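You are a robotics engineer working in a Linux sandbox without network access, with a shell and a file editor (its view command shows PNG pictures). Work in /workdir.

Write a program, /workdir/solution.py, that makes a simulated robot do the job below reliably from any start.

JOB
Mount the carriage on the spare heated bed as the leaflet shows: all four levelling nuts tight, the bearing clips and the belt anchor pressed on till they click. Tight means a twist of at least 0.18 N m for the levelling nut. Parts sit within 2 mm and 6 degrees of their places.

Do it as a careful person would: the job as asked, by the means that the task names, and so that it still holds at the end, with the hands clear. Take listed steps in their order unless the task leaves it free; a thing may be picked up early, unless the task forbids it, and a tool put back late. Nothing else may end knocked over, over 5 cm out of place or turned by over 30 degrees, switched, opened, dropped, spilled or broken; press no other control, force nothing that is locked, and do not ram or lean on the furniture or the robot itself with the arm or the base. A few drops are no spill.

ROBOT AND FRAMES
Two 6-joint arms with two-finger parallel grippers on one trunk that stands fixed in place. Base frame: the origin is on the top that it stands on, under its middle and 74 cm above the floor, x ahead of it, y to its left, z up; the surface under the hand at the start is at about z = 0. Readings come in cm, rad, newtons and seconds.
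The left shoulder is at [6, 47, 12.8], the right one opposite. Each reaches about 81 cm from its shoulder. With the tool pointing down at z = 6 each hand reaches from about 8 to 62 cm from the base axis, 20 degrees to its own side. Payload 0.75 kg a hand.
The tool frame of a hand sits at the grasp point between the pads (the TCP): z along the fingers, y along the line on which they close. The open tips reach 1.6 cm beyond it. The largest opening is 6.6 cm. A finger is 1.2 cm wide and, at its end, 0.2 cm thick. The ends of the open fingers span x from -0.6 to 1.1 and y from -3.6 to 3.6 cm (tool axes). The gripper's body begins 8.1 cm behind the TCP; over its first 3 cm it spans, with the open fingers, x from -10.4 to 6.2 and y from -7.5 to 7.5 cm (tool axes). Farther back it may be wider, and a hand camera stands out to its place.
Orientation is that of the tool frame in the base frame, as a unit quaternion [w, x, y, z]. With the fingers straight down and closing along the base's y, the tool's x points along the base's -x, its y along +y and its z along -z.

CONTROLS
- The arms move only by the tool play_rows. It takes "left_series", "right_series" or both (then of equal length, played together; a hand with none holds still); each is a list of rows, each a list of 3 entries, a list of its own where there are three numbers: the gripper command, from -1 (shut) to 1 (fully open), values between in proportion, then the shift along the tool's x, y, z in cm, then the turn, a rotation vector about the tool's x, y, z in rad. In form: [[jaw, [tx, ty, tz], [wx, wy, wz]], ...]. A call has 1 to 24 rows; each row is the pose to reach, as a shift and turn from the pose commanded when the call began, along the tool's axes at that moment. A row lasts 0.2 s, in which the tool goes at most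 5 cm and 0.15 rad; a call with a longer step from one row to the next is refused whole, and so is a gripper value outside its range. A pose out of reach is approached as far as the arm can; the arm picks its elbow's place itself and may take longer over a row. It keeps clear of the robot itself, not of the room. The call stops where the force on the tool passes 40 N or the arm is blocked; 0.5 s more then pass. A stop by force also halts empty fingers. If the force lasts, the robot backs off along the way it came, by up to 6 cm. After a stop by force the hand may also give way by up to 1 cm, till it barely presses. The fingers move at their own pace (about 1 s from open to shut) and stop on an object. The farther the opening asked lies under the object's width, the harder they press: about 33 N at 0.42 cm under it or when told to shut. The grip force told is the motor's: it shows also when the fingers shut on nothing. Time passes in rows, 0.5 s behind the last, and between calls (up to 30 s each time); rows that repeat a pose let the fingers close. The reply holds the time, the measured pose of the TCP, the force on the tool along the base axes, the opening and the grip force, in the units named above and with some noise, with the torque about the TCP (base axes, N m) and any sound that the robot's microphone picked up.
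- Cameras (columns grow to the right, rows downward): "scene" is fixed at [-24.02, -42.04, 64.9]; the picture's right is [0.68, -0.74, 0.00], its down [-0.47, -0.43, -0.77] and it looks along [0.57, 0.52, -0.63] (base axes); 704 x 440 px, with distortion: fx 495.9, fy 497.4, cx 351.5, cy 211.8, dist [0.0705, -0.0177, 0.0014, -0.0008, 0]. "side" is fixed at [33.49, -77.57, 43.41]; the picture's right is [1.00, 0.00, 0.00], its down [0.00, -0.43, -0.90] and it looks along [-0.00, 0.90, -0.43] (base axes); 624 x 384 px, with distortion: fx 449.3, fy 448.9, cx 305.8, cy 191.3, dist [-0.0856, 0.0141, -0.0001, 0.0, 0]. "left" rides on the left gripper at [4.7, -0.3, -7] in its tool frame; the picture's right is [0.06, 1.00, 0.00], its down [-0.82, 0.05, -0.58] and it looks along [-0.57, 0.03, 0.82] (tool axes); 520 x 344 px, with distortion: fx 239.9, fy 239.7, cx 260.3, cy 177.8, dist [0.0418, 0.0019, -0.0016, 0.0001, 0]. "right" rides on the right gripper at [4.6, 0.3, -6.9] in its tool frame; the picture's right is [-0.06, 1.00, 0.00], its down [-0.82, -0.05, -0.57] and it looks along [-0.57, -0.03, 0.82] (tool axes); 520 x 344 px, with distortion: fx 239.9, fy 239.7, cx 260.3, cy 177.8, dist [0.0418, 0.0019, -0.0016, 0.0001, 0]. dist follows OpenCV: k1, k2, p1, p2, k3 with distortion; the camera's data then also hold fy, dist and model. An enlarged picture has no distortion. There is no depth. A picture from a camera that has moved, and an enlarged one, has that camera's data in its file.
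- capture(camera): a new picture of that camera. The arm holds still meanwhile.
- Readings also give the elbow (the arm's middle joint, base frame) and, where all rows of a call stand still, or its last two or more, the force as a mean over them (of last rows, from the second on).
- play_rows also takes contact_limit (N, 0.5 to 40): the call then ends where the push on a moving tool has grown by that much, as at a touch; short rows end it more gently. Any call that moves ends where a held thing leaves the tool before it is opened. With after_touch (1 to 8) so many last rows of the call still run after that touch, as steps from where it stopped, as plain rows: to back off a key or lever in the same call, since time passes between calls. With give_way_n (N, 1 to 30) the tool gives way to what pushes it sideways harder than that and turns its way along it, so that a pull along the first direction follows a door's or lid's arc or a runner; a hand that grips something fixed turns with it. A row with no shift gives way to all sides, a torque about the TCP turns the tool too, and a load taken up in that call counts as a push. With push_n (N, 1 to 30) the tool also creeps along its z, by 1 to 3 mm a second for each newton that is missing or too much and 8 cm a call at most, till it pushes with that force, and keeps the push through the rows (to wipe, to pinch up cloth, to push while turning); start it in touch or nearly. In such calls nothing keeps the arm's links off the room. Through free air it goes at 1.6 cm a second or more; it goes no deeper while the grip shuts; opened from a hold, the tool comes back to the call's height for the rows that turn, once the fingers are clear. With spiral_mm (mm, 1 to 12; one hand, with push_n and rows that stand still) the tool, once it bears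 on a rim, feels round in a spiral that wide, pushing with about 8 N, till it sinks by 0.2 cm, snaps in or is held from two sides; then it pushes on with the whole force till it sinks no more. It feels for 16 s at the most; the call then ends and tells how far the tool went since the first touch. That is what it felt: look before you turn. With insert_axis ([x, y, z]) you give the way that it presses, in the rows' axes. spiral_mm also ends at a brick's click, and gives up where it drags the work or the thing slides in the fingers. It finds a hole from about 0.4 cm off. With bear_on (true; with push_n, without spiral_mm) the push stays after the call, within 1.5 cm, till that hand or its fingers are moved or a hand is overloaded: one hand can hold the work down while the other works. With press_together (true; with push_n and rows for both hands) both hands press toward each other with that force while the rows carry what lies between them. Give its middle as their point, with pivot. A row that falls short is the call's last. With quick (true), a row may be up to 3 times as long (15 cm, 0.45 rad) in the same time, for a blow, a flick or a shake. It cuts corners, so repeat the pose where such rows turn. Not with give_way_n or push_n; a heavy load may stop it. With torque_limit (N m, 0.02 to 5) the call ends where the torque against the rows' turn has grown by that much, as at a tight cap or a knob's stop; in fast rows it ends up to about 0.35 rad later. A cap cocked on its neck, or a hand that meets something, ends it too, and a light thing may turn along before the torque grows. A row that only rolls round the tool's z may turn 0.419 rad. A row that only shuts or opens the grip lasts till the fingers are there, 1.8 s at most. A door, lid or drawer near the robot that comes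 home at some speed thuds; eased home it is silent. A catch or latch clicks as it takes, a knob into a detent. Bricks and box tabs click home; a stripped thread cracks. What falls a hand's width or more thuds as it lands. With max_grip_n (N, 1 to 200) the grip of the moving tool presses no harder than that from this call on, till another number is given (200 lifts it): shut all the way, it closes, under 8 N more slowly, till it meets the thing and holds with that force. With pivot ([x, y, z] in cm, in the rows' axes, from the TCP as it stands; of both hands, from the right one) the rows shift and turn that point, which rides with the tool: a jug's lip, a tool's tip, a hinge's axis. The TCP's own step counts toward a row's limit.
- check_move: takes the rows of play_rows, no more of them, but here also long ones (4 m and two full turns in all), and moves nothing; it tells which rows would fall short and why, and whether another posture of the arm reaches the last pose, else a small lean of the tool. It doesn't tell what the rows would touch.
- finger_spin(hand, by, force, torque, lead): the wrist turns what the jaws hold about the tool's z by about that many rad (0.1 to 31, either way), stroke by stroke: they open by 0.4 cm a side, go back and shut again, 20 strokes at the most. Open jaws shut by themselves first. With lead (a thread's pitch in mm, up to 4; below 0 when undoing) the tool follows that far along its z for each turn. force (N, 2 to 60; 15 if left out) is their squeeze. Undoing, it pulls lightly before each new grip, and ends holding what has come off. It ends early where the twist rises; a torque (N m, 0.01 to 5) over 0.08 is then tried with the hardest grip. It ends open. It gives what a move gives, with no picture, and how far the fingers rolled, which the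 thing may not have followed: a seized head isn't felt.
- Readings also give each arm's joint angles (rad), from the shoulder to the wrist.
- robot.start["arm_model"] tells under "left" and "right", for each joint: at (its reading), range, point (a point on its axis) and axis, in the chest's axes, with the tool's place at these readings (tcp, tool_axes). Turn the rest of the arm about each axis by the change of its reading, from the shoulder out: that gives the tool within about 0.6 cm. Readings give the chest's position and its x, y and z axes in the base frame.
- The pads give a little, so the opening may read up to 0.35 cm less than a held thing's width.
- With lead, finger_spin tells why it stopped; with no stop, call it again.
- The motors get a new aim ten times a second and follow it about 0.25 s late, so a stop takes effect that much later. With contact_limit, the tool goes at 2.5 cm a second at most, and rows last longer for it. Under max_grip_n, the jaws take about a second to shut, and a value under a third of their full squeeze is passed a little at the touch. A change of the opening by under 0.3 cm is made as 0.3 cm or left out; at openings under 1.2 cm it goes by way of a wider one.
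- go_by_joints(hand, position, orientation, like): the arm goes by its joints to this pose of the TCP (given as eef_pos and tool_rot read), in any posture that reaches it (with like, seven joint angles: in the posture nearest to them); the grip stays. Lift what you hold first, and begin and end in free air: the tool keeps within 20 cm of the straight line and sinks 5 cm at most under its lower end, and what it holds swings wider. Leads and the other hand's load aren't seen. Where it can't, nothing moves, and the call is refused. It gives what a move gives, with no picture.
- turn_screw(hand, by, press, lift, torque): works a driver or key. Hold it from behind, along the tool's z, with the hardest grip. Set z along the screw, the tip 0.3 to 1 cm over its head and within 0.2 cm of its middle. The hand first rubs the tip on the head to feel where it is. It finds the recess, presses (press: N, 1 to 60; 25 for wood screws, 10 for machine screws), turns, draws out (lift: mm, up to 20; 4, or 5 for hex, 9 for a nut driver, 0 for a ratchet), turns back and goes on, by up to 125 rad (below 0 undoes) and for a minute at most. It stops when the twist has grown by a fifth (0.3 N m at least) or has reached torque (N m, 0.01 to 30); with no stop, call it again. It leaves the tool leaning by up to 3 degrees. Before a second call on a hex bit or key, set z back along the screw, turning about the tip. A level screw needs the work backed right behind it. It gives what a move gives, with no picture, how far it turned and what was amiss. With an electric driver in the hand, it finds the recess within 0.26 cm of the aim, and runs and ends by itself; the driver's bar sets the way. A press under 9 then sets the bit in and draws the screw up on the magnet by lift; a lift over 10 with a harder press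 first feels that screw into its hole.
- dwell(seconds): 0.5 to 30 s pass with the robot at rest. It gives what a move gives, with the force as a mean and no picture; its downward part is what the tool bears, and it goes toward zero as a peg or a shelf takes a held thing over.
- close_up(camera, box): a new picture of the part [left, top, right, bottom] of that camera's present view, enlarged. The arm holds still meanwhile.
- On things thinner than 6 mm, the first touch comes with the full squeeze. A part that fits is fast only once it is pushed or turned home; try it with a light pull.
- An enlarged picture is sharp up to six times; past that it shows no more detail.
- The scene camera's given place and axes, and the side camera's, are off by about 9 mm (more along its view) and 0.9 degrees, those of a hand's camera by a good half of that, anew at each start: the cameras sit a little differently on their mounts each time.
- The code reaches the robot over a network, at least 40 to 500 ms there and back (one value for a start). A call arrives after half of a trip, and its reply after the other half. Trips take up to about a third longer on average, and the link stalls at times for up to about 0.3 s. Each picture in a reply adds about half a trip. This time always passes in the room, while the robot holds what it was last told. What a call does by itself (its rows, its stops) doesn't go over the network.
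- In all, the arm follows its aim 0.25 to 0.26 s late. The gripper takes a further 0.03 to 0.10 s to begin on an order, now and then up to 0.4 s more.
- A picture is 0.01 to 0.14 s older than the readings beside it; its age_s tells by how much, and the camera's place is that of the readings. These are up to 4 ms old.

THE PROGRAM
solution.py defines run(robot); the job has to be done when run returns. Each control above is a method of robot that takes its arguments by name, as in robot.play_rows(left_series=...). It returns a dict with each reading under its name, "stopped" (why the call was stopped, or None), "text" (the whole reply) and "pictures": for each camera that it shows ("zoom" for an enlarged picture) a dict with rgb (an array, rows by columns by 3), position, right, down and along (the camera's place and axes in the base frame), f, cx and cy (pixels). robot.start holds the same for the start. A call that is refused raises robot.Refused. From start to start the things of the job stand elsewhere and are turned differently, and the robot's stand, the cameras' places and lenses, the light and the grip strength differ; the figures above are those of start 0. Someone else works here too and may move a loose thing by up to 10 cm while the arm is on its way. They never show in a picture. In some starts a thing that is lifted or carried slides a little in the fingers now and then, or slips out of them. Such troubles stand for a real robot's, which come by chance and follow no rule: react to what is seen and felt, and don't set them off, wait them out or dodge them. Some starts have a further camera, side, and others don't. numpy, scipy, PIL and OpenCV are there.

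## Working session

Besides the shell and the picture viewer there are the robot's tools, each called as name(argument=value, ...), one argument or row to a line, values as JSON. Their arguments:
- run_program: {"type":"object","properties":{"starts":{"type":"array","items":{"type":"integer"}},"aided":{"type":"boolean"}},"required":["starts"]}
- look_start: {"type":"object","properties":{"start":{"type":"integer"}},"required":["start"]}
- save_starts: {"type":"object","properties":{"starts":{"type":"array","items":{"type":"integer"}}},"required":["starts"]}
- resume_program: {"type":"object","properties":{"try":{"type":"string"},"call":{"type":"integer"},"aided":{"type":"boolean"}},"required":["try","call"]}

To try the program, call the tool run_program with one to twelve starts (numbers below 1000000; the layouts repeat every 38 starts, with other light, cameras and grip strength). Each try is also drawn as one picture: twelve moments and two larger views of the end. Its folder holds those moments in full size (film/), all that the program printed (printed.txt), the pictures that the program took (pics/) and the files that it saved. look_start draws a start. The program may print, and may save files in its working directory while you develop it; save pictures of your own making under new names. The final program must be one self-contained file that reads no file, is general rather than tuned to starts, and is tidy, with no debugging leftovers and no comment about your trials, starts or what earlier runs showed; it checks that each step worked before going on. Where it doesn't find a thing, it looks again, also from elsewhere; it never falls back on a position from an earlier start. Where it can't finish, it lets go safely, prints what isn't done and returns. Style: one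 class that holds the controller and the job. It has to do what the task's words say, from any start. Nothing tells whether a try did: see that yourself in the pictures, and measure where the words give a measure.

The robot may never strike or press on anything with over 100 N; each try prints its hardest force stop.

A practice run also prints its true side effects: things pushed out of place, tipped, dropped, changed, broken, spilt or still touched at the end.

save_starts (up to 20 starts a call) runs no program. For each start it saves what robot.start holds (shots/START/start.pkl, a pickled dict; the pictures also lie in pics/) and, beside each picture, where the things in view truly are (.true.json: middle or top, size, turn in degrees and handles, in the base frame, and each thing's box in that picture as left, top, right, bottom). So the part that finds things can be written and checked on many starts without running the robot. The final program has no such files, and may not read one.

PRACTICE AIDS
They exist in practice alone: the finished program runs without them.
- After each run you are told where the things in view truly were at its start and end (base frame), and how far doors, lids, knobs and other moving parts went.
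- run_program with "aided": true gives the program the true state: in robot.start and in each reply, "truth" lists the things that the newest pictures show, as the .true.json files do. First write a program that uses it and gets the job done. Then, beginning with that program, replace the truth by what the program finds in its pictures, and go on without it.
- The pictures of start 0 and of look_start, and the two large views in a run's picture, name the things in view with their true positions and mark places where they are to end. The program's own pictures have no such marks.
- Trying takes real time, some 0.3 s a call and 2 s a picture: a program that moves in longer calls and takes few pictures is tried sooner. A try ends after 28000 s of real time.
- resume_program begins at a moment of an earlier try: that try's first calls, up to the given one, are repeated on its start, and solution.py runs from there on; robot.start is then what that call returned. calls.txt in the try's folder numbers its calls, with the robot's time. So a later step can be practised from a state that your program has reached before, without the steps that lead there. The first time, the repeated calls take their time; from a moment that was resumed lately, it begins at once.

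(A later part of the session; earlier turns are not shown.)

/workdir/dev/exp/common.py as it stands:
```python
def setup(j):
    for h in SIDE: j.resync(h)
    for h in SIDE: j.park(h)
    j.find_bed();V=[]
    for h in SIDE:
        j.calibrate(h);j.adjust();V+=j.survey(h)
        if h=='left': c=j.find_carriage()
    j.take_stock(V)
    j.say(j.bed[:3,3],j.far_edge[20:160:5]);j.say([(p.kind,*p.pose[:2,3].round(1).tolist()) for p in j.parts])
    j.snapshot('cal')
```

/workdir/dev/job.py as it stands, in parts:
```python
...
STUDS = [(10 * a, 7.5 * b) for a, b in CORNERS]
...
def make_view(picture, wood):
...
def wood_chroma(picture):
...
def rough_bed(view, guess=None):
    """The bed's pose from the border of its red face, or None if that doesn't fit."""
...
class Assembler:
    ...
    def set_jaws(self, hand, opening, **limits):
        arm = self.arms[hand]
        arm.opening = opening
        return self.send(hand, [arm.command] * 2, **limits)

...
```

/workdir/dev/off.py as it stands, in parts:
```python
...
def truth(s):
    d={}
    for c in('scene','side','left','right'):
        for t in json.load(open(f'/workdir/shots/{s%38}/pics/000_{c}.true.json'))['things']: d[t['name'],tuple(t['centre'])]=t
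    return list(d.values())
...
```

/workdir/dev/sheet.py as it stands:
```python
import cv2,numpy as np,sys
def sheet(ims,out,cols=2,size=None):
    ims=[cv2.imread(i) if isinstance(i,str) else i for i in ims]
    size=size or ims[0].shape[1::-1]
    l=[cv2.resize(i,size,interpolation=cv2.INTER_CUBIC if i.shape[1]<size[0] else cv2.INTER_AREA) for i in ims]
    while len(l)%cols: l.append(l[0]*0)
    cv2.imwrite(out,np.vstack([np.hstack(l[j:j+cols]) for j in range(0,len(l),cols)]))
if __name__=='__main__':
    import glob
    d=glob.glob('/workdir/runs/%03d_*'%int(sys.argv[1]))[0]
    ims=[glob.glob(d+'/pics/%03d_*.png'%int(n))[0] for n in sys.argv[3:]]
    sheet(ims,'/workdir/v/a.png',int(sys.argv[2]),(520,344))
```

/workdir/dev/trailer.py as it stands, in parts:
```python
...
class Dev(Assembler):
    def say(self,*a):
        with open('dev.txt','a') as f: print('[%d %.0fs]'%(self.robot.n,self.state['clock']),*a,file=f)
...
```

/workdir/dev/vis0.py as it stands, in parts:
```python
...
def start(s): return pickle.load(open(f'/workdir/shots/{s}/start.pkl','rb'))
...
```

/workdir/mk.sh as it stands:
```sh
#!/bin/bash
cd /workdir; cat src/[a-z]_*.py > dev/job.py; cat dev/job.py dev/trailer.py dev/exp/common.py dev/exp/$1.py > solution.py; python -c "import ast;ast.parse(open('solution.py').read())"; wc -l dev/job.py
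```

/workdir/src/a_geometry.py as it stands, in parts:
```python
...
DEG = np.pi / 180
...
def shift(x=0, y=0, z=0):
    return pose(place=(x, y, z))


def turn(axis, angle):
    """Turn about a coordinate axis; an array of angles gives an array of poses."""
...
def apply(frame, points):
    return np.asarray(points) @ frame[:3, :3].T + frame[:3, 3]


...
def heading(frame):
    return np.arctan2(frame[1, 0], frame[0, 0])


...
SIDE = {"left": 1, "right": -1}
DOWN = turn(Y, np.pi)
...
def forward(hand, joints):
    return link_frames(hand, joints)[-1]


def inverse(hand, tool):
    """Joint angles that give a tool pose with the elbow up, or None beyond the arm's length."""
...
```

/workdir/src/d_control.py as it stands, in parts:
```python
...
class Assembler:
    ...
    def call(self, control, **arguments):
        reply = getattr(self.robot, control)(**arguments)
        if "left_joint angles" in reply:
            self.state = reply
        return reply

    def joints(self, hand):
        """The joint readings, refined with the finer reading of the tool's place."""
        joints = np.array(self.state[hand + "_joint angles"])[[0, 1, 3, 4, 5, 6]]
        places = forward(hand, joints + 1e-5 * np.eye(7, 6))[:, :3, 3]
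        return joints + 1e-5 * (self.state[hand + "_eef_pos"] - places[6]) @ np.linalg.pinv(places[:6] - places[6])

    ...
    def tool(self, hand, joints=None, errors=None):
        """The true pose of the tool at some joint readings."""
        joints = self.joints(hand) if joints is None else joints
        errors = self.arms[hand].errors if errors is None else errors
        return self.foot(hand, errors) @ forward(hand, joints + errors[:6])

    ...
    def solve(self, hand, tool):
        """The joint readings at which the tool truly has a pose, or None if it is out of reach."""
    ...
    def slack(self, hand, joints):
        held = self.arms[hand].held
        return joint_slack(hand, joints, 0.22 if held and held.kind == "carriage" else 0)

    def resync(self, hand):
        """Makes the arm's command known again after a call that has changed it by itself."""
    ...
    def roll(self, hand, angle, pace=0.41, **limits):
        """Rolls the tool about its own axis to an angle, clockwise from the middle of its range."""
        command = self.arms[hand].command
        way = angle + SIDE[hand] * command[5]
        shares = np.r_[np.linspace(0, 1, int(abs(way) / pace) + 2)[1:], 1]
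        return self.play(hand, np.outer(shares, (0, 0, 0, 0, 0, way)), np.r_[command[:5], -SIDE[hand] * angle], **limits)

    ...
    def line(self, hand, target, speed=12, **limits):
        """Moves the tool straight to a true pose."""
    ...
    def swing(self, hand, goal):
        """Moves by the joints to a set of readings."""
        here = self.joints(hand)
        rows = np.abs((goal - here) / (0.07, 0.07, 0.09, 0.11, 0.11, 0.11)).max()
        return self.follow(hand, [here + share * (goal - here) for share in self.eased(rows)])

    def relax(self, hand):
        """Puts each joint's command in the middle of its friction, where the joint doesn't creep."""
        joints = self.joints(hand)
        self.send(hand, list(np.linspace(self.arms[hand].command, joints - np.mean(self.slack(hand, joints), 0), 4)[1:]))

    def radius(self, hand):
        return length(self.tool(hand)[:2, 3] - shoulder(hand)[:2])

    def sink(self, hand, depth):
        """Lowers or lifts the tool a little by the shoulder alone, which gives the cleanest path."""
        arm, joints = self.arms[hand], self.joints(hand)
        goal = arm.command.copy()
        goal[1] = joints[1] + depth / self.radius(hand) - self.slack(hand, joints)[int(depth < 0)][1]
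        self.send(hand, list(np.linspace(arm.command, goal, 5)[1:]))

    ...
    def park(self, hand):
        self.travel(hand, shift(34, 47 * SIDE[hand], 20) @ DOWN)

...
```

```bash
cd /workdir/dev; python - <<'E'
from off import *
print([ (t['name'],t['centre'],t.get('turn'),t.get('size')) for t in truth(9)][:3], truth(9)[0].keys())
for s in range(38):
    t=[t for t in truth(s) if 'bed' in t['name']]
    if not t: print(s,'?');continue
    t=t[0];key=[k for k in t if 'turn' in k or 'yaw' in k][0]
    B=shift(*t['centre'][:2],1.1)@turn(Z,t[key]*DEG)
    out=[]
    for x,y in STUDS:
        p=apply(B,(x,y,0));tool=shift(*p[:2],3.3+0.4+1.6)@DOWN
        q={h:inverse(h,tool) for h in SIDE}
        out.append('%s'%'/'.join('%.2f'%q[h][2] if q[h] is not None else '  - ' for h in SIDE))
    print(s,t['centre'][:2],t[key],out)
E
```

```text
[('bed carriage', [40.5, 41.9, 1.8], None, [22.2, 17.2, 1.3]), ('silicone spacer', [42.2, -28.4, 0.9], None, [1.6, 1.6, 1.8]), ('linear bearing', [28.0, -24.7, 0.7], None, [1.5, 2.4, 1.5])] dict_keys(['name', 'centre', 'size', 'yaw', 'tilt', 'foot_top_z'])
0 [35.9, 36.7] 180.0 ['1.81/  - ', '2.32/  - ', '1.64/  - ', '2.54/  - ']
1 [41.1, 37.9] 92.0 ['1.48/  - ', '2.30/  - ', '2.06/  - ', '1.71/  - ']
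2 [29.7, 44.5] 158.0 ['1.99/  - ', '2.74/  - ', '2.10/  - ', '2.57/  - ']
3 [35.4, 41.1] 136.0 ['1.70/  - ', '2.61/  - ', '1.97/  - ', '2.27/  - ']
4 [29.1, 41.6] 165.0 ['2.03/  - ', '2.67/  - ', '2.04/  - ', '2.65/  - ']
5 [28.6, 55.2] 32.0 ['2.59/  - ', '2.07/  - ', '2.72/  - ', '1.99/  - ']
6 [34.2, 38.0] 124.0 ['1.72/  - ', '2.62/  - ', '2.02/  - ', '2.24/  - ']
7 [33.5, 38.0] -137.0 ['2.21/  - ', '2.09/  - ', '1.78/  - ', '2.59/  - ']
8 [30.4, 51.7] -124.0 ['2.23/  - ', '2.34/  - ', '1.93/  - ', '2.74/  - ']
9 [40.5, 41.9] -19.0 ['2.40/  - ', '1.51/  - ', '2.28/  - ', '1.61/  - ']
10 [31.1, 37.5] 34.0 ['2.21/  - ', '2.23/  - ', '2.67/  - ', '1.86/  - ']
11 [27.1, 41.3] -15.0 ['2.71/  - ', '2.11/  - ', '2.71/  - ', '2.10/  - ']
12 [35.5, 48.4] -72.0 ['2.50/  - ', '1.80/  - ', '1.97/  - ', '2.29/  - ']
13 [25.1, 36.4] 76.0 ['2.11/  - ', '2.70/  - ', '2.52/  - ', '2.24/  - ']
14 [32.1, 42.6] -56.0 ['2.70/  - ', '1.86/  - ', '2.28/  - ', '2.19/  - ']
15 [41.7, 32.7] -175.0 ['1.56/  - ', '2.03/  - ', '1.25/  - ', '2.34/  - ']
16 [29.4, 36.9] -4.0 ['2.50/  - ', '2.05/  - ', '2.71/  - ', '1.91/  - ']
17 [30.5, 46.7] -147.0 ['2.17/  - ', '2.43/  - ', '1.94/  - ', '2.76/  - ']
18 [30.1, 41.5] -139.0 ['2.29/  - ', '2.28/  - ', '1.94/  - ', '2.73/  - ']
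19 [39.7, 41.3] 70.0 ['1.75/  - ', '2.18/  - ', '2.33/  - ', '1.62/  - ']
20 [26.9, 38.3] -120.0 ['2.55/  - ', '2.18/  - ', '2.11/  - ', '2.64/  - ']
21 [40.1, 55.3] -99.0 ['2.05/  - ', '1.81/  - ', '1.51/  - ', '2.37/  - ']
22 [32.6, 36.8] -177.0 ['1.97/  - ', '2.38/  - ', '1.78/  - ', '2.64/  - ']
23 [43.3, 42.1] 97.0 ['1.42/  - ', '2.24/  - ', '2.02/  - ', '1.63/  - ']
24 [33.2, 36.3] -82.0 ['2.58/  - ', '1.77/  - ', '2.09/  - ', '2.20/  - ']
25 [29.8, 36.0] 41.0 ['2.15/  - ', '2.33/  - ', '2.64/  - ', '1.91/  - ']
26 [26.4, 35.7] -23.0 ['2.64/  - ', '2.07/  - ', '2.70/  - ', '2.03/  - ']
27 [38.9, 36.0] 86.0 ['1.57/  - ', '2.34/  - ', '2.13/  - ', '1.76/  - ']
28 [26.8, 42.1] -117.0 ['2.54/  - ', '2.25/  - ', '2.13/  - ', '2.70/  - ']
29 [30.4, 49.6] 128.0 ['1.96/  - ', '2.72/  - ', '2.33/  - ', '2.26/  - ']
30 [34.6, 50.3] -34.0 ['2.65/  - ', '1.75/  - ', '2.25/  - ', '2.06/  - ']
31 [31.6, 41.3] -141.0 ['2.23/  - ', '2.25/  - ', '1.88/  - ', '2.70/  - ']
32 [31.0, 40.6] -84.0 ['2.63/  - ', '1.94/  - ', '2.14/  - ', '2.37/  - ']
33 [31.4, 39.3] 88.0 ['1.93/  - ', '2.59/  - ', '2.39/  - ', '2.08/  - ']
34 [27.7, 36.6] 157.0 ['2.03/  - ', '2.64/  - ', '2.01/  - ', '2.67/  - ']
35 [32.6, 31.8] 163.0 ['1.81/  - ', '2.40/  - ', '1.70/  - ', '2.54/  - ']
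36 [49.4, 42.8] -17.0 ['2.10/  - ', '0.93/  - ', '1.96/  - ', '1.12/  - ']
37 [37.4, 40.5] 93.0 ['1.69/  - ', '2.43/  - ', '2.22/  - ', '1.87/  - ']
```

```bash
cd /workdir/dev; python - <<'E'
from off import *
print(set(t['name'] for s in range(5) for t in truth(s)))
B=pickle.load(open('dev/beds.pkl','rb'));print(type(B),len(B), list(B.items())[:1] if isinstance(B,dict) else B[:1])
E
```

```text
{'levelling nut', 'bed carriage', 'linear bearing', 'bearing clip', 'silicone spacer'}
<class 'dict'> 38 [(0, (34.9, 8.399999999999999, -0.0))]
```

```bash
cd /workdir/dev; python - <<'E'
from off import *
BB=pickle.load(open('dev/beds.pkl','rb'))
for s in range(38):
    x0,y0,a=BB[s]
    B=shift(x0,y0,1.1)@turn(Z,a*DEG)
    out=[]
    for x,y in STUDS:
        p=apply(B,(x,y,0));tool=shift(*p[:2],3.3+0.4+1.6)@DOWN
        q={h:inverse(h,tool) for h in SIDE}
        out.append('%s'%'/'.join('%.2f'%q[h][2] if q[h] is not None else '  - ' for h in SIDE))
    print(s,np.round(BB[s],1),out)
E
```

```text
0 [34.9  8.4 -0. ] ['1.31/1.21', '1.32/  - ', '1.96/  - ', '  - /  - ']
1 [29.7 13.3  0. ] ['1.65/0.98', '1.69/  - ', '2.22/  - ', '1.09/  - ']
2 [29.7 13.3 -0. ] ['1.65/0.98', '1.69/  - ', '2.22/  - ', '1.09/  - ']
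3 [35.   8.2 -0. ] ['1.30/1.22', '1.30/  - ', '1.95/  - ', '  - /  - ']
4 [34.9  8.5 -0. ] ['1.32/1.20', '1.32/  - ', '1.96/  - ', '  - /  - ']
5 [29.7 18.3 -0. ] ['1.87/  - ', '1.82/  - ', '2.37/  - ', '1.34/  - ']
6 [34.7  8.3 -0. ] ['1.31/1.22', '1.32/  - ', '1.96/  - ', '  - /  - ']
7 [34.9  8.4 -0. ] ['1.31/1.21', '1.32/  - ', '1.96/  - ', '  - /  - ']
8 [29.8 18.1  0.7] ['1.85/0.34', '1.82/  - ', '2.36/  - ', '1.32/  - ']
9 [34.7  8.3  0.8] ['1.30/1.22', '1.33/  - ', '1.96/  - ', '  - /  - ']
10 [34.7  8.3 -0. ] ['1.31/1.22', '1.32/  - ', '1.96/  - ', '  - /  - ']
11 [30.  13.2  0.9] ['1.64/0.99', '1.68/  - ', '2.21/  - ', '1.07/  - ']
12 [29.8 18.4 -0. ] ['1.87/  - ', '1.82/  - ', '2.37/  - ', '1.34/  - ']
13 [34.7  8.3 -0. ] ['1.31/1.22', '1.32/  - ', '1.96/  - ', '  - /  - ']
14 [34.9  8.4 -0. ] ['1.31/1.21', '1.32/  - ', '1.96/  - ', '  - /  - ']
15 [34.8  8.3 -0. ] ['1.31/1.22', '1.32/  - ', '1.96/  - ', '  - /  - ']
16 [34.7  8.4 -0. ] ['1.32/1.21', '1.32/  - ', '1.97/  - ', '  - /  - ']
17 [29.8 13.3 -0. ] ['1.65/0.98', '1.69/  - ', '2.22/  - ', '1.08/  - ']
18 [34.7  8.1 -0. ] ['1.30/1.23', '1.31/  - ', '1.96/  - ', '  - /  - ']
19 [34.6  8.5 -0. ] ['1.33/1.21', '1.33/  - ', '1.97/  - ', '  - /  - ']
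20 [34.8  8.4 -0. ] ['1.32/1.21', '1.32/  - ', '1.96/  - ', '  - /  - ']
21 [34.7 18.5 -0. ] ['1.79/  - ', '1.63/  - ', '2.27/  - ', '1.11/  - ']
22 [35.1  8.5  0. ] ['1.31/1.20', '1.31/  - ', '1.96/  - ', '  - /  - ']
23 [35.   8.2 -0. ] ['1.30/1.22', '1.30/  - ', '1.95/  - ', '  - /  - ']
24 [34.9  8.3 -0. ] ['1.31/1.21', '1.31/  - ', '1.96/  - ', '  - /  - ']
25 [35.2  8.4 -0. ] ['1.31/1.20', '1.30/  - ', '1.96/  - ', '  - /  - ']
26 [34.6  8.4 -0. ] ['1.32/1.22', '1.33/  - ', '1.97/  - ', '  - /  - ']
27 [34.8  8.2 -0. ] ['1.30/1.22', '1.31/  - ', '1.96/  - ', '  - /  - ']
28 [29.7 13.2 -0. ] ['1.65/0.99', '1.69/  - ', '2.22/  - ', '1.08/  - ']
29 [35.  17.9 -0. ] ['1.76/  - ', '1.60/  - ', '2.25/  - ', '1.07/  - ']
30 [29.9 18.4 -0. ] ['1.87/  - ', '1.81/  - ', '2.37/  - ', '1.33/  - ']
31 [34.8  8.4 -0. ] ['1.32/1.21', '1.32/  - ', '1.96/  - ', '  - /  - ']
32 [34.7  8.3 -0. ] ['1.31/1.22', '1.32/  - ', '1.96/  - ', '  - /  - ']
33 [34.6  8.6 -0. ] ['1.33/1.20', '1.34/  - ', '1.97/  - ', '  - /  - ']
34 [34.9  8.2 -0. ] ['1.30/1.22', '1.31/  - ', '1.95/  - ', '  - /  - ']
35 [34.7  8.3 -0. ] ['1.31/1.22', '1.32/  - ', '1.96/  - ', '  - /  - ']
36 [35.   8.3 -0. ] ['1.31/1.21', '1.31/  - ', '1.96/  - ', '  - /  - ']
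37 [34.8  8.4 -0. ] ['1.32/1.21', '1.32/  - ', '1.96/  - ', '  - /  - ']
```

```bash
cd /workdir/dev; cat > beds2.py <<'E'
from off import *
BB=pickle.load(open('dev/beds.pkl','rb'));R={}
for s in range(38):
    st=pickle.load(open(f'shots/{s}/start.pkl','rb'));p=st['pictures']['scene']
    b=rough_bed(make_view(p,wood_chroma(p)))
    if b is None: print(s,None);continue
    B=shift(*BB[s][:2],1.1)@turn(Z,heading(b)%np.pi);R[s]=B
    out=[]
    for x,y in STUDS:
        p=apply(B,(x,y,0));tool=shift(*p[:2],3.3+0.4+1.6)@DOWN
        q={h:inverse(h,tool) for h in SIDE}
        out.append('%s'%'/'.join('%.2f'%q[h][2] if q[h] is not None else '  - ' for h in SIDE))
    print(s,np.round(BB[s][:2],1),b[:2,3].round(1),round(heading(B)/DEG),out)
pickle.dump(R,open('dev/beds2.pkl','wb'))
E
python beds2.py; for s in 1 2 5 9 13 22; do head -3 ../runs/033_start$s/dev.txt | cut -c1-100; done
```

```text
0 [34.9  8.4] [33.9  9. ] 90 ['  - /0.58', '1.99/  - ', '1.10/1.29', '1.51/  - ']
1 [29.7 13.3] [31.9 15.1] 90 ['1.05/0.30', '2.25/  - ', '1.49/1.12', '1.85/  - ']
2 [29.7 13.3] [28.4 15.6] 91 ['1.05/  - ', '2.25/  - ', '1.48/1.12', '1.86/  - ']
3 [35.   8.2] [36.  7.] 91 ['  - /0.55', '1.98/  - ', '1.07/1.30', '1.51/  - ']
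4 [34.9  8.5] [35.2 11.4] 90 ['  - /0.56', '1.99/  - ', '1.10/1.29', '1.51/  - ']
5 [29.7 18.3] [28.4 21.8] 91 ['1.32/  - ', '2.39/  - ', '1.72/0.67', '1.97/  - ']
6 [34.7  8.3] [35.3 11.2] 90 ['  - /0.59', '1.99/  - ', '1.09/1.30', '1.52/  - ']
7 [34.9  8.4] [39.3  8.9] 90 ['  - /0.58', '1.99/  - ', '1.10/1.29', '1.51/  - ']
8 [29.8 18.1] [29.3 17. ] 89 ['1.31/  - ', '2.38/  - ', '1.72/0.68', '1.95/  - ']
9 [34.7  8.3] [33.9 10.5] 90 ['  - /0.62', '1.99/  - ', '1.10/1.30', '1.51/  - ']
10 [34.7  8.3] [35.2 10.3] 90 ['  - /0.60', '1.99/  - ', '1.09/1.30', '1.52/  - ']
11 [30.  13.2] [28.2 15. ] 90 ['1.03/  - ', '2.24/  - ', '1.48/1.11', '1.84/  - ']
12 [29.8 18.4] [31.8 22.8] 90 ['1.32/  - ', '2.39/  - ', '1.73/0.64', '1.96/  - ']
13 [34.7  8.3] [33.2  9.2] 90 ['  - /0.60', '1.99/  - ', '1.09/1.30', '1.52/  - ']
14 [34.9  8.4] [31.9 10.7] 91 ['  - /0.54', '1.99/  - ', '1.08/1.29', '1.52/  - ']
15 [34.8  8.3] [33.3  5. ] 88 ['  - /0.66', '1.99/  - ', '1.12/1.29', '1.49/  - ']
16 [34.7  8.4] [34.   8.5] 90 ['  - /0.60', '1.99/  - ', '1.11/1.30', '1.52/  - ']
17 [29.8 13.3] [28.2 16.1] 90 ['1.05/  - ', '2.25/  - ', '1.49/1.11', '1.84/  - ']
18 [34.7  8.1] [32.1  9.2] 91 ['  - /0.61', '1.98/  - ', '1.07/1.31', '1.52/  - ']
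19 [34.6  8.5] [33.7 11. ] 91 ['  - /0.57', '2.00/  - ', '1.10/1.30', '1.53/  - ']
20 [34.8  8.4] [34.5 10.1] 90 ['  - /0.59', '1.99/  - ', '1.10/1.29', '1.51/  - ']
21 [34.7 18.5] [36.7 19.7] 90 ['1.11/  - ', '2.27/  - ', '1.63/  - ', '1.78/  - ']
22 [35.1  8.5] [  -6.6 -106.8] 134 ['0.62/  - ', '1.80/  - ', '  - /1.11', '1.90/  - ']
23 [35.   8.2] [34.9  9.1] 90 ['  - /0.59', '1.98/  - ', '1.08/1.30', '1.50/  - ']
24 [34.9  8.3] [34.8 12.2] 89 ['  - /0.60', '1.99/  - ', '1.10/1.30', '1.50/  - ']
25 [35.2  8.4] [30.8 11.4] 0 ['1.30/1.20', '1.31/  - ', '1.95/  - ', '  - /  - ']
26 [34.6  8.4] [34.8 10.4] 92 ['  - /0.55', '2.00/  - ', '1.08/1.30', '1.54/  - ']
27 [34.8  8.2] [36.8 11.3] 89 ['  - /0.63', '1.98/  - ', '1.09/1.30', '1.50/  - ']
28 [29.7 13.2] [30.  12.4] 90 ['1.05/0.31', '2.25/  - ', '1.49/1.12', '1.85/  - ']
29 [35.  17.9] [34.5 27.6] 90 ['1.07/  - ', '2.25/  - ', '1.60/0.40', '1.76/  - ']
30 [29.9 18.4] [29.  16.2] 90 ['1.32/  - ', '2.39/  - ', '1.72/0.64', '1.96/  - ']
31 [34.8  8.4] [34.9 10.5] 90 ['  - /0.59', '1.99/  - ', '1.10/1.29', '1.51/  - ']
32 [34.7  8.3] [35.3 10.2] 89 ['  - /0.62', '1.99/  - ', '1.10/1.30', '1.51/  - ']
33 [34.6  8.6] [34.   8.2] 90 ['  - /0.57', '2.00/  - ', '1.11/1.29', '1.53/  - ']
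34 [34.9  8.2] [32.4 13.7] 91 ['  - /0.58', '1.98/  - ', '1.07/1.30', '1.51/  - ']
35 [34.7  8.3] [35.9  9.1] 89 ['  - /0.63', '1.99/  - ', '1.10/1.30', '1.51/  - ']
36 [35.   8.3] [33.5 10.2] 91 ['  - /0.55', '1.98/  - ', '1.08/1.30', '1.51/  - ']
37 [34.8  8.4] [33.   7.8] 91 ['  - /0.54', '1.99/  - ', '1.08/1.30', '1.53/  - ']
[75 163s] [30.31 12.64  1.1 ] [('ca', 41.5, 36.9), ('cl', 46.7, -1.2), ('an', 44.8, 3.0), ('be', 16.
[82 176s]   trim [ 0.02  0.12 -0.14]
[83 177s]   trim [ 0.04  0.07 -0.09]
[74 164s] [29.79 13.07  1.1 ] [('ca', 29.3, 44.2), ('nu', 47.0, 5.1), ('be', 42.1, 9.9), ('sp', 30.7
[81 178s]   trim [ 0.05  0.05 -0.34]
[83 181s]   feel 0.10 0.00 [30.65 -3.15] [-1.9, -0.9, 1.3]
[34 70s] NOTE play_rows {'left hand out of reach, approached as far as the arm can': "row 16 (row 16
[35 70s] NOTE play_rows {'left hand out of reach, approached as far as the arm can': "row 1 (row 1: 
[37 72s] NOTE play_rows {'stopped': 'stopped in row 6 (left hand): the force on the tool passed its 
[73 156s] [34.83  8.49  1.1 ] [('ca', 39.9, 41.8), ('cl', 53.7, 9.8), ('sp', 21.8, 0.1), ('nu', 15.3
[80 168s]   trim [0.05 0.04 0.09]
[82 170s]   feel 0.27 0.07 [39.43 -7.1 ] [-0.3, -1.0, 1.2]
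[76 172s] [34.55  8.06  1.1 ] [('ca', 25.2, 36.8), ('sp', 52.2, 3.6), ('nu', 51.5, 9.8), ('be', 47.6
[84 188s]   trim [-0.06  0.09 -0.31]
[86 191s]   feel 0.10 0.00 [ 36.62 -33.25] [-3.7, -2.0, 0.7]
[76 160s] [35.21  7.99  1.1 ] [('ca', 33.2, 37.1), ('sp', 48.3, 5.5), ('be', 52.0, 10.1), ('be', 51.
[83 171s]   trim [ 0.03 -0.04 -0.07]
[84 173s] picked spacer [ 54.14 -20.06   0.05] [ 0.34 -0.06  2.38] 1.5
```

```bash
cd /workdir; cat > dev/exp/e4.py <<'E'
def experiment(j):
    h='right';arm=j.arms[h]
    for k in SIDE: j.resync(k)
    j.park('left')
    T=shift(42.3,-1.7,6.5)@turn(Z,0.9)@DOWN
    j.swing(h,j.solve(h,shift(-2,-2,4)@T));j.line(h,T)
    def rep(t):
        q=j.joints(h);j.say(t,j.tool(h)[:3,3],(1000*q).round(),(1000*(q-arm.command)).round(),'%.1f'%j.state['clock'])
    def gbj(c):
        t=forward(h,c);arm.command=c.copy()
        j.call("go_by_joints",hand=h,position=t[:3,3].tolist(),orientation=np.roll(Rotation.from_matrix(t[:3,:3]).as_quat(),1).tolist(),like=np.insert(c,2,0).tolist())
    def mid():
        q=j.joints(h);return q-np.mean(j.slack(h,q),0)
    rep('start');j.say(np.array(j.slack(h,j.joints(h)))*1000)
    for mode in ('rows','gbj'):
        j.line(h,shift(-1,-1,1)@T);j.line(h,T)
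        for d in (0.3,-0.3,0.3,-0.3):
            if mode=='rows': j.sink(h,d)
            else:
                q=j.joints(h);g=arm.command.copy();g[1]=q[1]+d/j.radius(h)-j.slack(h,q)[int(d<0)][1];gbj(g)
            rep(mode+' sink %.1f'%d)
            j.relax(h) if mode=='rows' else gbj(mid())
            rep(mode+' relax')
        for a in (-2.7,2.7,-2.7,2.7):
            j.roll(h,a) if mode=='rows' else gbj(np.r_[arm.command[:5],a])
            rep(mode+' roll')
    for k in range(4):
        gbj(arm.command+np.r_[0,0,0,0,0.003,0]);rep('gbj wrist +3')
    for k in range(6):
        gbj(arm.command+np.r_[0,0.004,0,0,0,0]);rep('gbj shoulder +4')
    for k in range(8):
        gbj(arm.command+np.r_[0,0,-0.004,0,0,0]);rep('gbj elbow -4')
    gbj(mid());rep('relax')
    for k in range(3):
        j.set_jaws(h,(3,5,3)[k]);rep('jaws')
    for a in (-2.7,2.7,-2.7,2.7):
        gbj(arm.command);rep('gbj same')
        j.roll(h,a);rep('rows roll')
E
./mk.sh e4
```

```text
1581 dev/job.py
```

run_program(
  starts=[9],
)

```text
start 9: the program ran to its end; ended at 112 s after 64 calls; force stops 0; side effects: none; picture: runs/034_start9/film.png
truly, at the start (base frame, cm): bed carriage middle [40.5, 41.9, 1.8], turned -19.0 degrees; silicone spacer middle [42.2, -28.4, 0.9], turned 163.0 degrees; linear bearing middle [28.0, -24.7, 0.7], turned 48.0 degrees; silicone spacer middle [21.6, -0.5, 0.9], turned 162.0 degrees; linear bearing middle [19.0, -5.4, 0.7], turned -144.0 degrees; silicone spacer middle [27.8, -29.5, 0.9], turned 103.0 degrees; linear bearing middle [24.6, -18.7, 0.7], turned 29.0 degrees; silicone spacer middle [39.2, -7.6, 0.9], turned 21.0 degrees; linear bearing middle [31.7, -32.7, 0.7], turned 108.0 degrees; levelling nut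 middle [41.8, -13.2, 0.5], turned 13.0 degrees; levelling nut middle [28.3, -12.3, 0.5], turned 63.0 degrees; levelling nut middle [15.2, 0.5, 0.5], turned 40.0 degrees; levelling nut middle [52.8, -14.0, 0.5], turned -43.0 degrees; bearing clip middle [48.0, 3.6, 1.0], turned 47.0 degrees; bearing clip middle [54.4, 10.0, 1.0], turned 160.0 degrees; bearing clip middle [13.2, -15.8, 1.0], turned 36.0 degrees
truly, at the end (base frame, cm): bed carriage middle [40.5, 41.9, 1.8], turned -19.0 degrees; silicone spacer middle [42.2, -28.4, 0.9], turned 163.0 degrees; linear bearing middle [28.0, -24.7, 0.7], turned 48.0 degrees; silicone spacer middle [21.6, -0.5, 0.9], turned 162.0 degrees; linear bearing middle [19.0, -5.4, 0.7], turned -144.0 degrees; silicone spacer middle [27.8, -29.5, 0.9], turned 103.0 degrees; linear bearing middle [24.6, -18.7, 0.7], turned 29.0 degrees; silicone spacer middle [39.2, -7.6, 0.9], turned 21.0 degrees; linear bearing middle [31.7, -32.7, 0.7], turned 108.0 degrees; levelling nut middle [41.8, -13.2, 0.5], turned 13.0 degrees; levelling nut middle [28.3, -12.3, 0.5], turned 63.0 degrees; levelling nut middle [15.2, 0.5, 0.5], turned 40.0 degrees; levelling nut middle [52.8, -14.0, 0.5], turned -43.0 degrees; bearing clip middle [48.0, 3.6, 1.0], turned 47.0 degrees; bearing clip middle [54.4, 10.0, 1.0], turned 160.0 degrees; bearing clip middle [13.2, -15.8, 1.0], turned 36.0 degrees
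press None stops None
```

```bash
cd /workdir; cat runs/034_start9/dev.txt | cut -c1-200
```

```text
[5 11s] start [42.44 -1.8   6.45] [ 892.  980.  529.    2. 1638.  -10.] [-0. 18. -7.  4. 10. -1.] 11.4
[5 11s] [[-3.2   6.88 -3.   -2.52 -4.3  -4.3 ]
 [ 3.2  48.31 14.    2.48  4.3   4.3 ]]
[8 15s] rows sink 0.3 [42.49 -1.74  5.97] [ 892.  986.  534.    2. 1628.   -2.] [-0. 10. -2. -1.  0. -5.] 15.4
[9 17s] rows relax [42.44 -1.78  5.92] [ 892.  991.  524.    3. 1638.   -2.] [-0. 33. -4.  1. 10.  0.] 16.7
[10 18s] rows sink -0.3 [42.47 -1.74  6.01] [ 892.  991.  521.    3. 1638.   -2.] [-0. 54. -7.  1. 10.  0.] 18.1
[11 19s] rows relax [42.39 -1.82  5.62] [ 892.  987.  544.    3. 1625.   -2.] [  0.  23.  28.   0. -13.   0.] 19.4
[12 21s] rows sink 0.3 [42.4  -1.82  5.63] [ 892.  995.  528.    2. 1636.   -2.] [ 0. 10. 12. -1. -2.  0.] 20.9
[13 22s] rows relax [42.38 -1.82  5.79] [ 892.  994.  523.    3. 1641.   -2.] [-0. 27.  1.  1.  5.  0.] 22.3
[14 24s] rows sink -0.3 [42.41 -1.81  5.84] [ 892.  991.  527.    2. 1637.   -2.] [-0. 51.  5. -0.  1.  0.] 23.8
[15 25s] rows relax [42.44 -1.79  5.96] [ 892.  992.  521.    2. 1641.   -2.] [-0. 29. -0. -0.  3.  0.] 25.1
[16 27s] rows roll [42.43 -1.77  5.83] [  892.   990.   530.     2.  1633. -2698.] [ 0. 26.  8.  0. -4.  2.] 27.4
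[17 31s] rows roll [42.44 -1.79  6.2 ] [ 891.  993.  513.    3. 1648. 2693.] [-0. 29. -9.  1. 11. -7.] 31.1
[18 35s] rows roll [42.39 -1.87  5.83] [  892.   990.   531.     2.  1637. -2698.] [-0. 26.  9. -0.  0.  2.] 34.7
[19 38s] rows roll [42.41 -1.75  6.19] [ 892.  992.  515.    3. 1646. 2690.] [  0.  28.  -7.   1.   9. -10.] 38.4
[23 50s] gbj sink 0.3 [42.29 -1.76  6.37] [ 894.  976.  539.    2. 1634.   -7.] [ 2. 12.  3. -0.  6.  2.] 49.5
[24 50s] gbj relax [42.29 -1.78  6.58] [ 894.  977.  531.    3. 1642.   -7.] [-1. 28. -3.  1.  8.  0.] 50.4
[25 51s] gbj sink -0.3 [42.28 -1.77  6.47] [ 894.  975.  537.    3. 1636.   -7.] [-0. 52.  4.  1.  3.  0.] 51.3
[26 52s] gbj relax [42.28 -1.77  6.51] [ 894.  974.  539.    2. 1635.   -7.] [ 0. 26.  7. -1. -1.  0.] 52.2
[27 53s] gbj sink 0.3 [42.27 -1.8   6.4 ] [ 894.  976.  539.    2. 1636.   -7.] [ 0.  3.  8. -1. -1.  0.] 53.2
[28 54s] gbj relax [42.21 -1.82  6.3 ] [ 894.  979.  537.    3. 1640.   -7.] [ 0. 31.  3.  1.  4.  0.] 54.1
[29 55s] gbj sink -0.3 [42.24 -1.83  6.27] [ 894.  978.  539.    2. 1637.   -7.] [ 0. 53.  6.  0.  1.  0.] 55.0
[30 56s] gbj relax [42.27 -1.8   6.28] [ 894.  976.  543.    2. 1632.   -7.] [-0. 26.  9. -0. -5.  0.] 55.9
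[31 59s] gbj roll [42.3  -1.87  6.24] [  894.   975.   545.    -2.  1632. -2693.] [ 0. 25. 11. -4. -5.  7.] 58.7
[32 64s] gbj roll [42.23 -1.82  6.17] [ 894.  974.  551.    2. 1628. 2697.] [ 0. 24. 17.  0. -9. -3.] 63.6
[33 68s] gbj roll [42.23 -1.83  6.18] [  894.   973.   552.     2.  1627. -2693.] [  0.  23.  18.   0. -10.   7.] 68.4
[34 73s] gbj roll [42.26 -1.81  6.43] [ 894.  976.  537.    2. 1638. 2695.] [-0. 26.  3. -0.  1. -5.] 73.2
[35 74s] gbj wrist +3 [42.24 -1.84  6.44] [ 894.  974.  541.    2. 1637. 2695.] [-0. 24.  7. -0. -3. -5.] 74.1
[36 75s] gbj wrist +3 [42.2  -1.9   6.26] [ 894.  973.  550.    2. 1633. 2695.] [ -0.  22.  16.  -0. -10.  -5.] 75.0
[37 76s] gbj wrist +3 [42.13 -1.99  6.02] [ 894.  971.  561.    2. 1629. 2695.] [ -0.  21.  27.  -0. -17.  -5.] 75.8
[38 77s] gbj wrist +3 [42.07 -2.    6.52] [ 894.  976.  535.    3. 1654. 2695.] [ 0. 26.  1.  1.  5. -5.] 76.8
[39 78s] gbj shoulder +4 [42.09 -1.99  6.52] [ 894.  974.  539.    3. 1649. 2695.] [-0. 19.  5.  1.  0. -5.] 77.6
[40 78s] gbj shoulder +4 [42.12 -2.03  6.11] [ 893.  974.  553.    2. 1637. 2695.] [ -0.  15.  19.  -0. -12.  -5.] 78.5
[41 79s] gbj shoulder +4 [42.05 -2.07  6.17] [ 894.  974.  550.    2. 1644. 2695.] [-0. 12. 16. -0. -5. -5.] 79.4
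[42 80s] gbj shoulder +4 [42.05 -2.07  6.17] [ 894.  974.  551.    3. 1643. 2695.] [-0.  8. 17.  1. -6. -5.] 80.2
[43 81s] gbj shoulder +4 [42.08 -2.1   6.16] [ 894.  973.  552.   -0. 1642. 2695.] [-0.  3. 19. -2. -7. -5.] 81.1
[44 82s] gbj shoulder +4 [42.08 -2.1   5.82] [ 894.  984.  543.   -0. 1647. 2695.] [-0. 10.  9. -2. -2. -5.] 82.0
[45 83s] gbj elbow -4 [42.11 -2.05  5.69] [ 893.  985.  545.    2. 1642. 2695.] [-1. 11. 15. -0. -7. -5.] 82.9
[46 84s] gbj elbow -4 [42.12 -2.03  5.67] [ 893.  987.  541.    2. 1644. 2695.] [-0. 13. 15. -0. -5. -5.] 83.8
[47 85s] gbj elbow -4 [42.21 -1.92  6.1 ] [ 893.  994.  513.    2. 1660. 2695.] [-1. 20. -9. -0. 11. -5.] 84.7
[48 86s] gbj elbow -4 [42.23 -1.84  6.07] [ 894.  992.  519.    3. 1652. 2695.] [-0. 18.  1.  1.  3. -5.] 85.6
[49 86s] gbj elbow -4 [42.25 -1.82  6.14] [ 894.  995.  510.    3. 1657. 2695.] [-0. 21. -4.  1.  8. -5.] 86.5
[50 87s] gbj elbow -4 [42.23 -1.81  6.14] [ 893.  994.  512.    5. 1656. 2695.] [-1. 20.  2.  3.  7. -5.] 87.4
[51 88s] gbj elbow -4 [42.38 -1.74  6.12] [ 894.  992.  516.   -0. 1645. 2695.] [-0. 18. 10. -2. -4. -5.] 88.2
[52 89s] gbj elbow -4 [42.38 -1.75  6.15] [ 894.  995.  510.   -0. 1651. 2695.] [-0. 21.  8. -2.  2. -5.] 89.1
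[53 90s] relax [42.39 -1.73  6.13] [ 894.  993.  515.   -0. 1646. 2695.] [ 0. 25. 10.  0. -5.  0.] 90.0
[54 92s] jaws [42.4  -1.72  6.09] [ 894.  992.  518.   -0. 1642. 2695.] [ 0. 24. 14.  0. -8.  0.] 91.5
[55 93s] jaws [42.4  -1.72  6.03] [ 894.  991.  521.   -0. 1640. 2695.] [  0.  24.  17.   0. -11.   0.] 92.8
[56 94s] jaws [42.4  -1.73  6.45] [ 894.  995.  499.   -0. 1658. 2695.] [-0. 28. -5. -0.  8.  0.] 94.1
[57 95s] gbj same [42.41 -1.73  6.46] [ 894.  995.  498.   -0. 1659. 2695.] [-0. 28. -6. -0.  8.  0.] 94.9
[58 99s] rows roll [42.42 -1.81  6.  ] [  893.   991.   522.    -2.  1642. -2695.] [-0. 24. 18. -2. -9.  5.] 98.6
[59 100s] gbj same [42.41 -1.82  6.  ] [  893.   991.   523.    -2.  1642. -2697.] [-0. 23. 19. -2. -9.  3.] 99.5
[60 103s] rows roll [42.41 -1.82  6.01] [ 893.  990.  523.   -2. 1642. 2695.] [-0. 23. 19. -2. -9. -5.] 103.2
[61 104s] gbj same [42.4  -1.82  6.01] [ 893.  990.  524.   -2. 1642. 2695.] [-0. 23. 20. -2. -9. -5.] 104.0
[62 108s] rows roll [42.4  -1.74  6.22] [  894.   990.   517.    -0.  1645. -2697.] [-0. 23. 13. -0. -6.  3.] 107.7
[63 109s] gbj same [42.4  -1.75  6.2 ] [  893.   990.   518.    -0.  1644. -2697.] [-0. 23. 14. -0. -6.  3.] 108.6
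[64 112s] rows roll [42.41 -1.71  6.37] [ 894.  993.  506.   -0. 1652. 2693.] [ 0. 26.  1.  0.  2. -7.] 112.3
```

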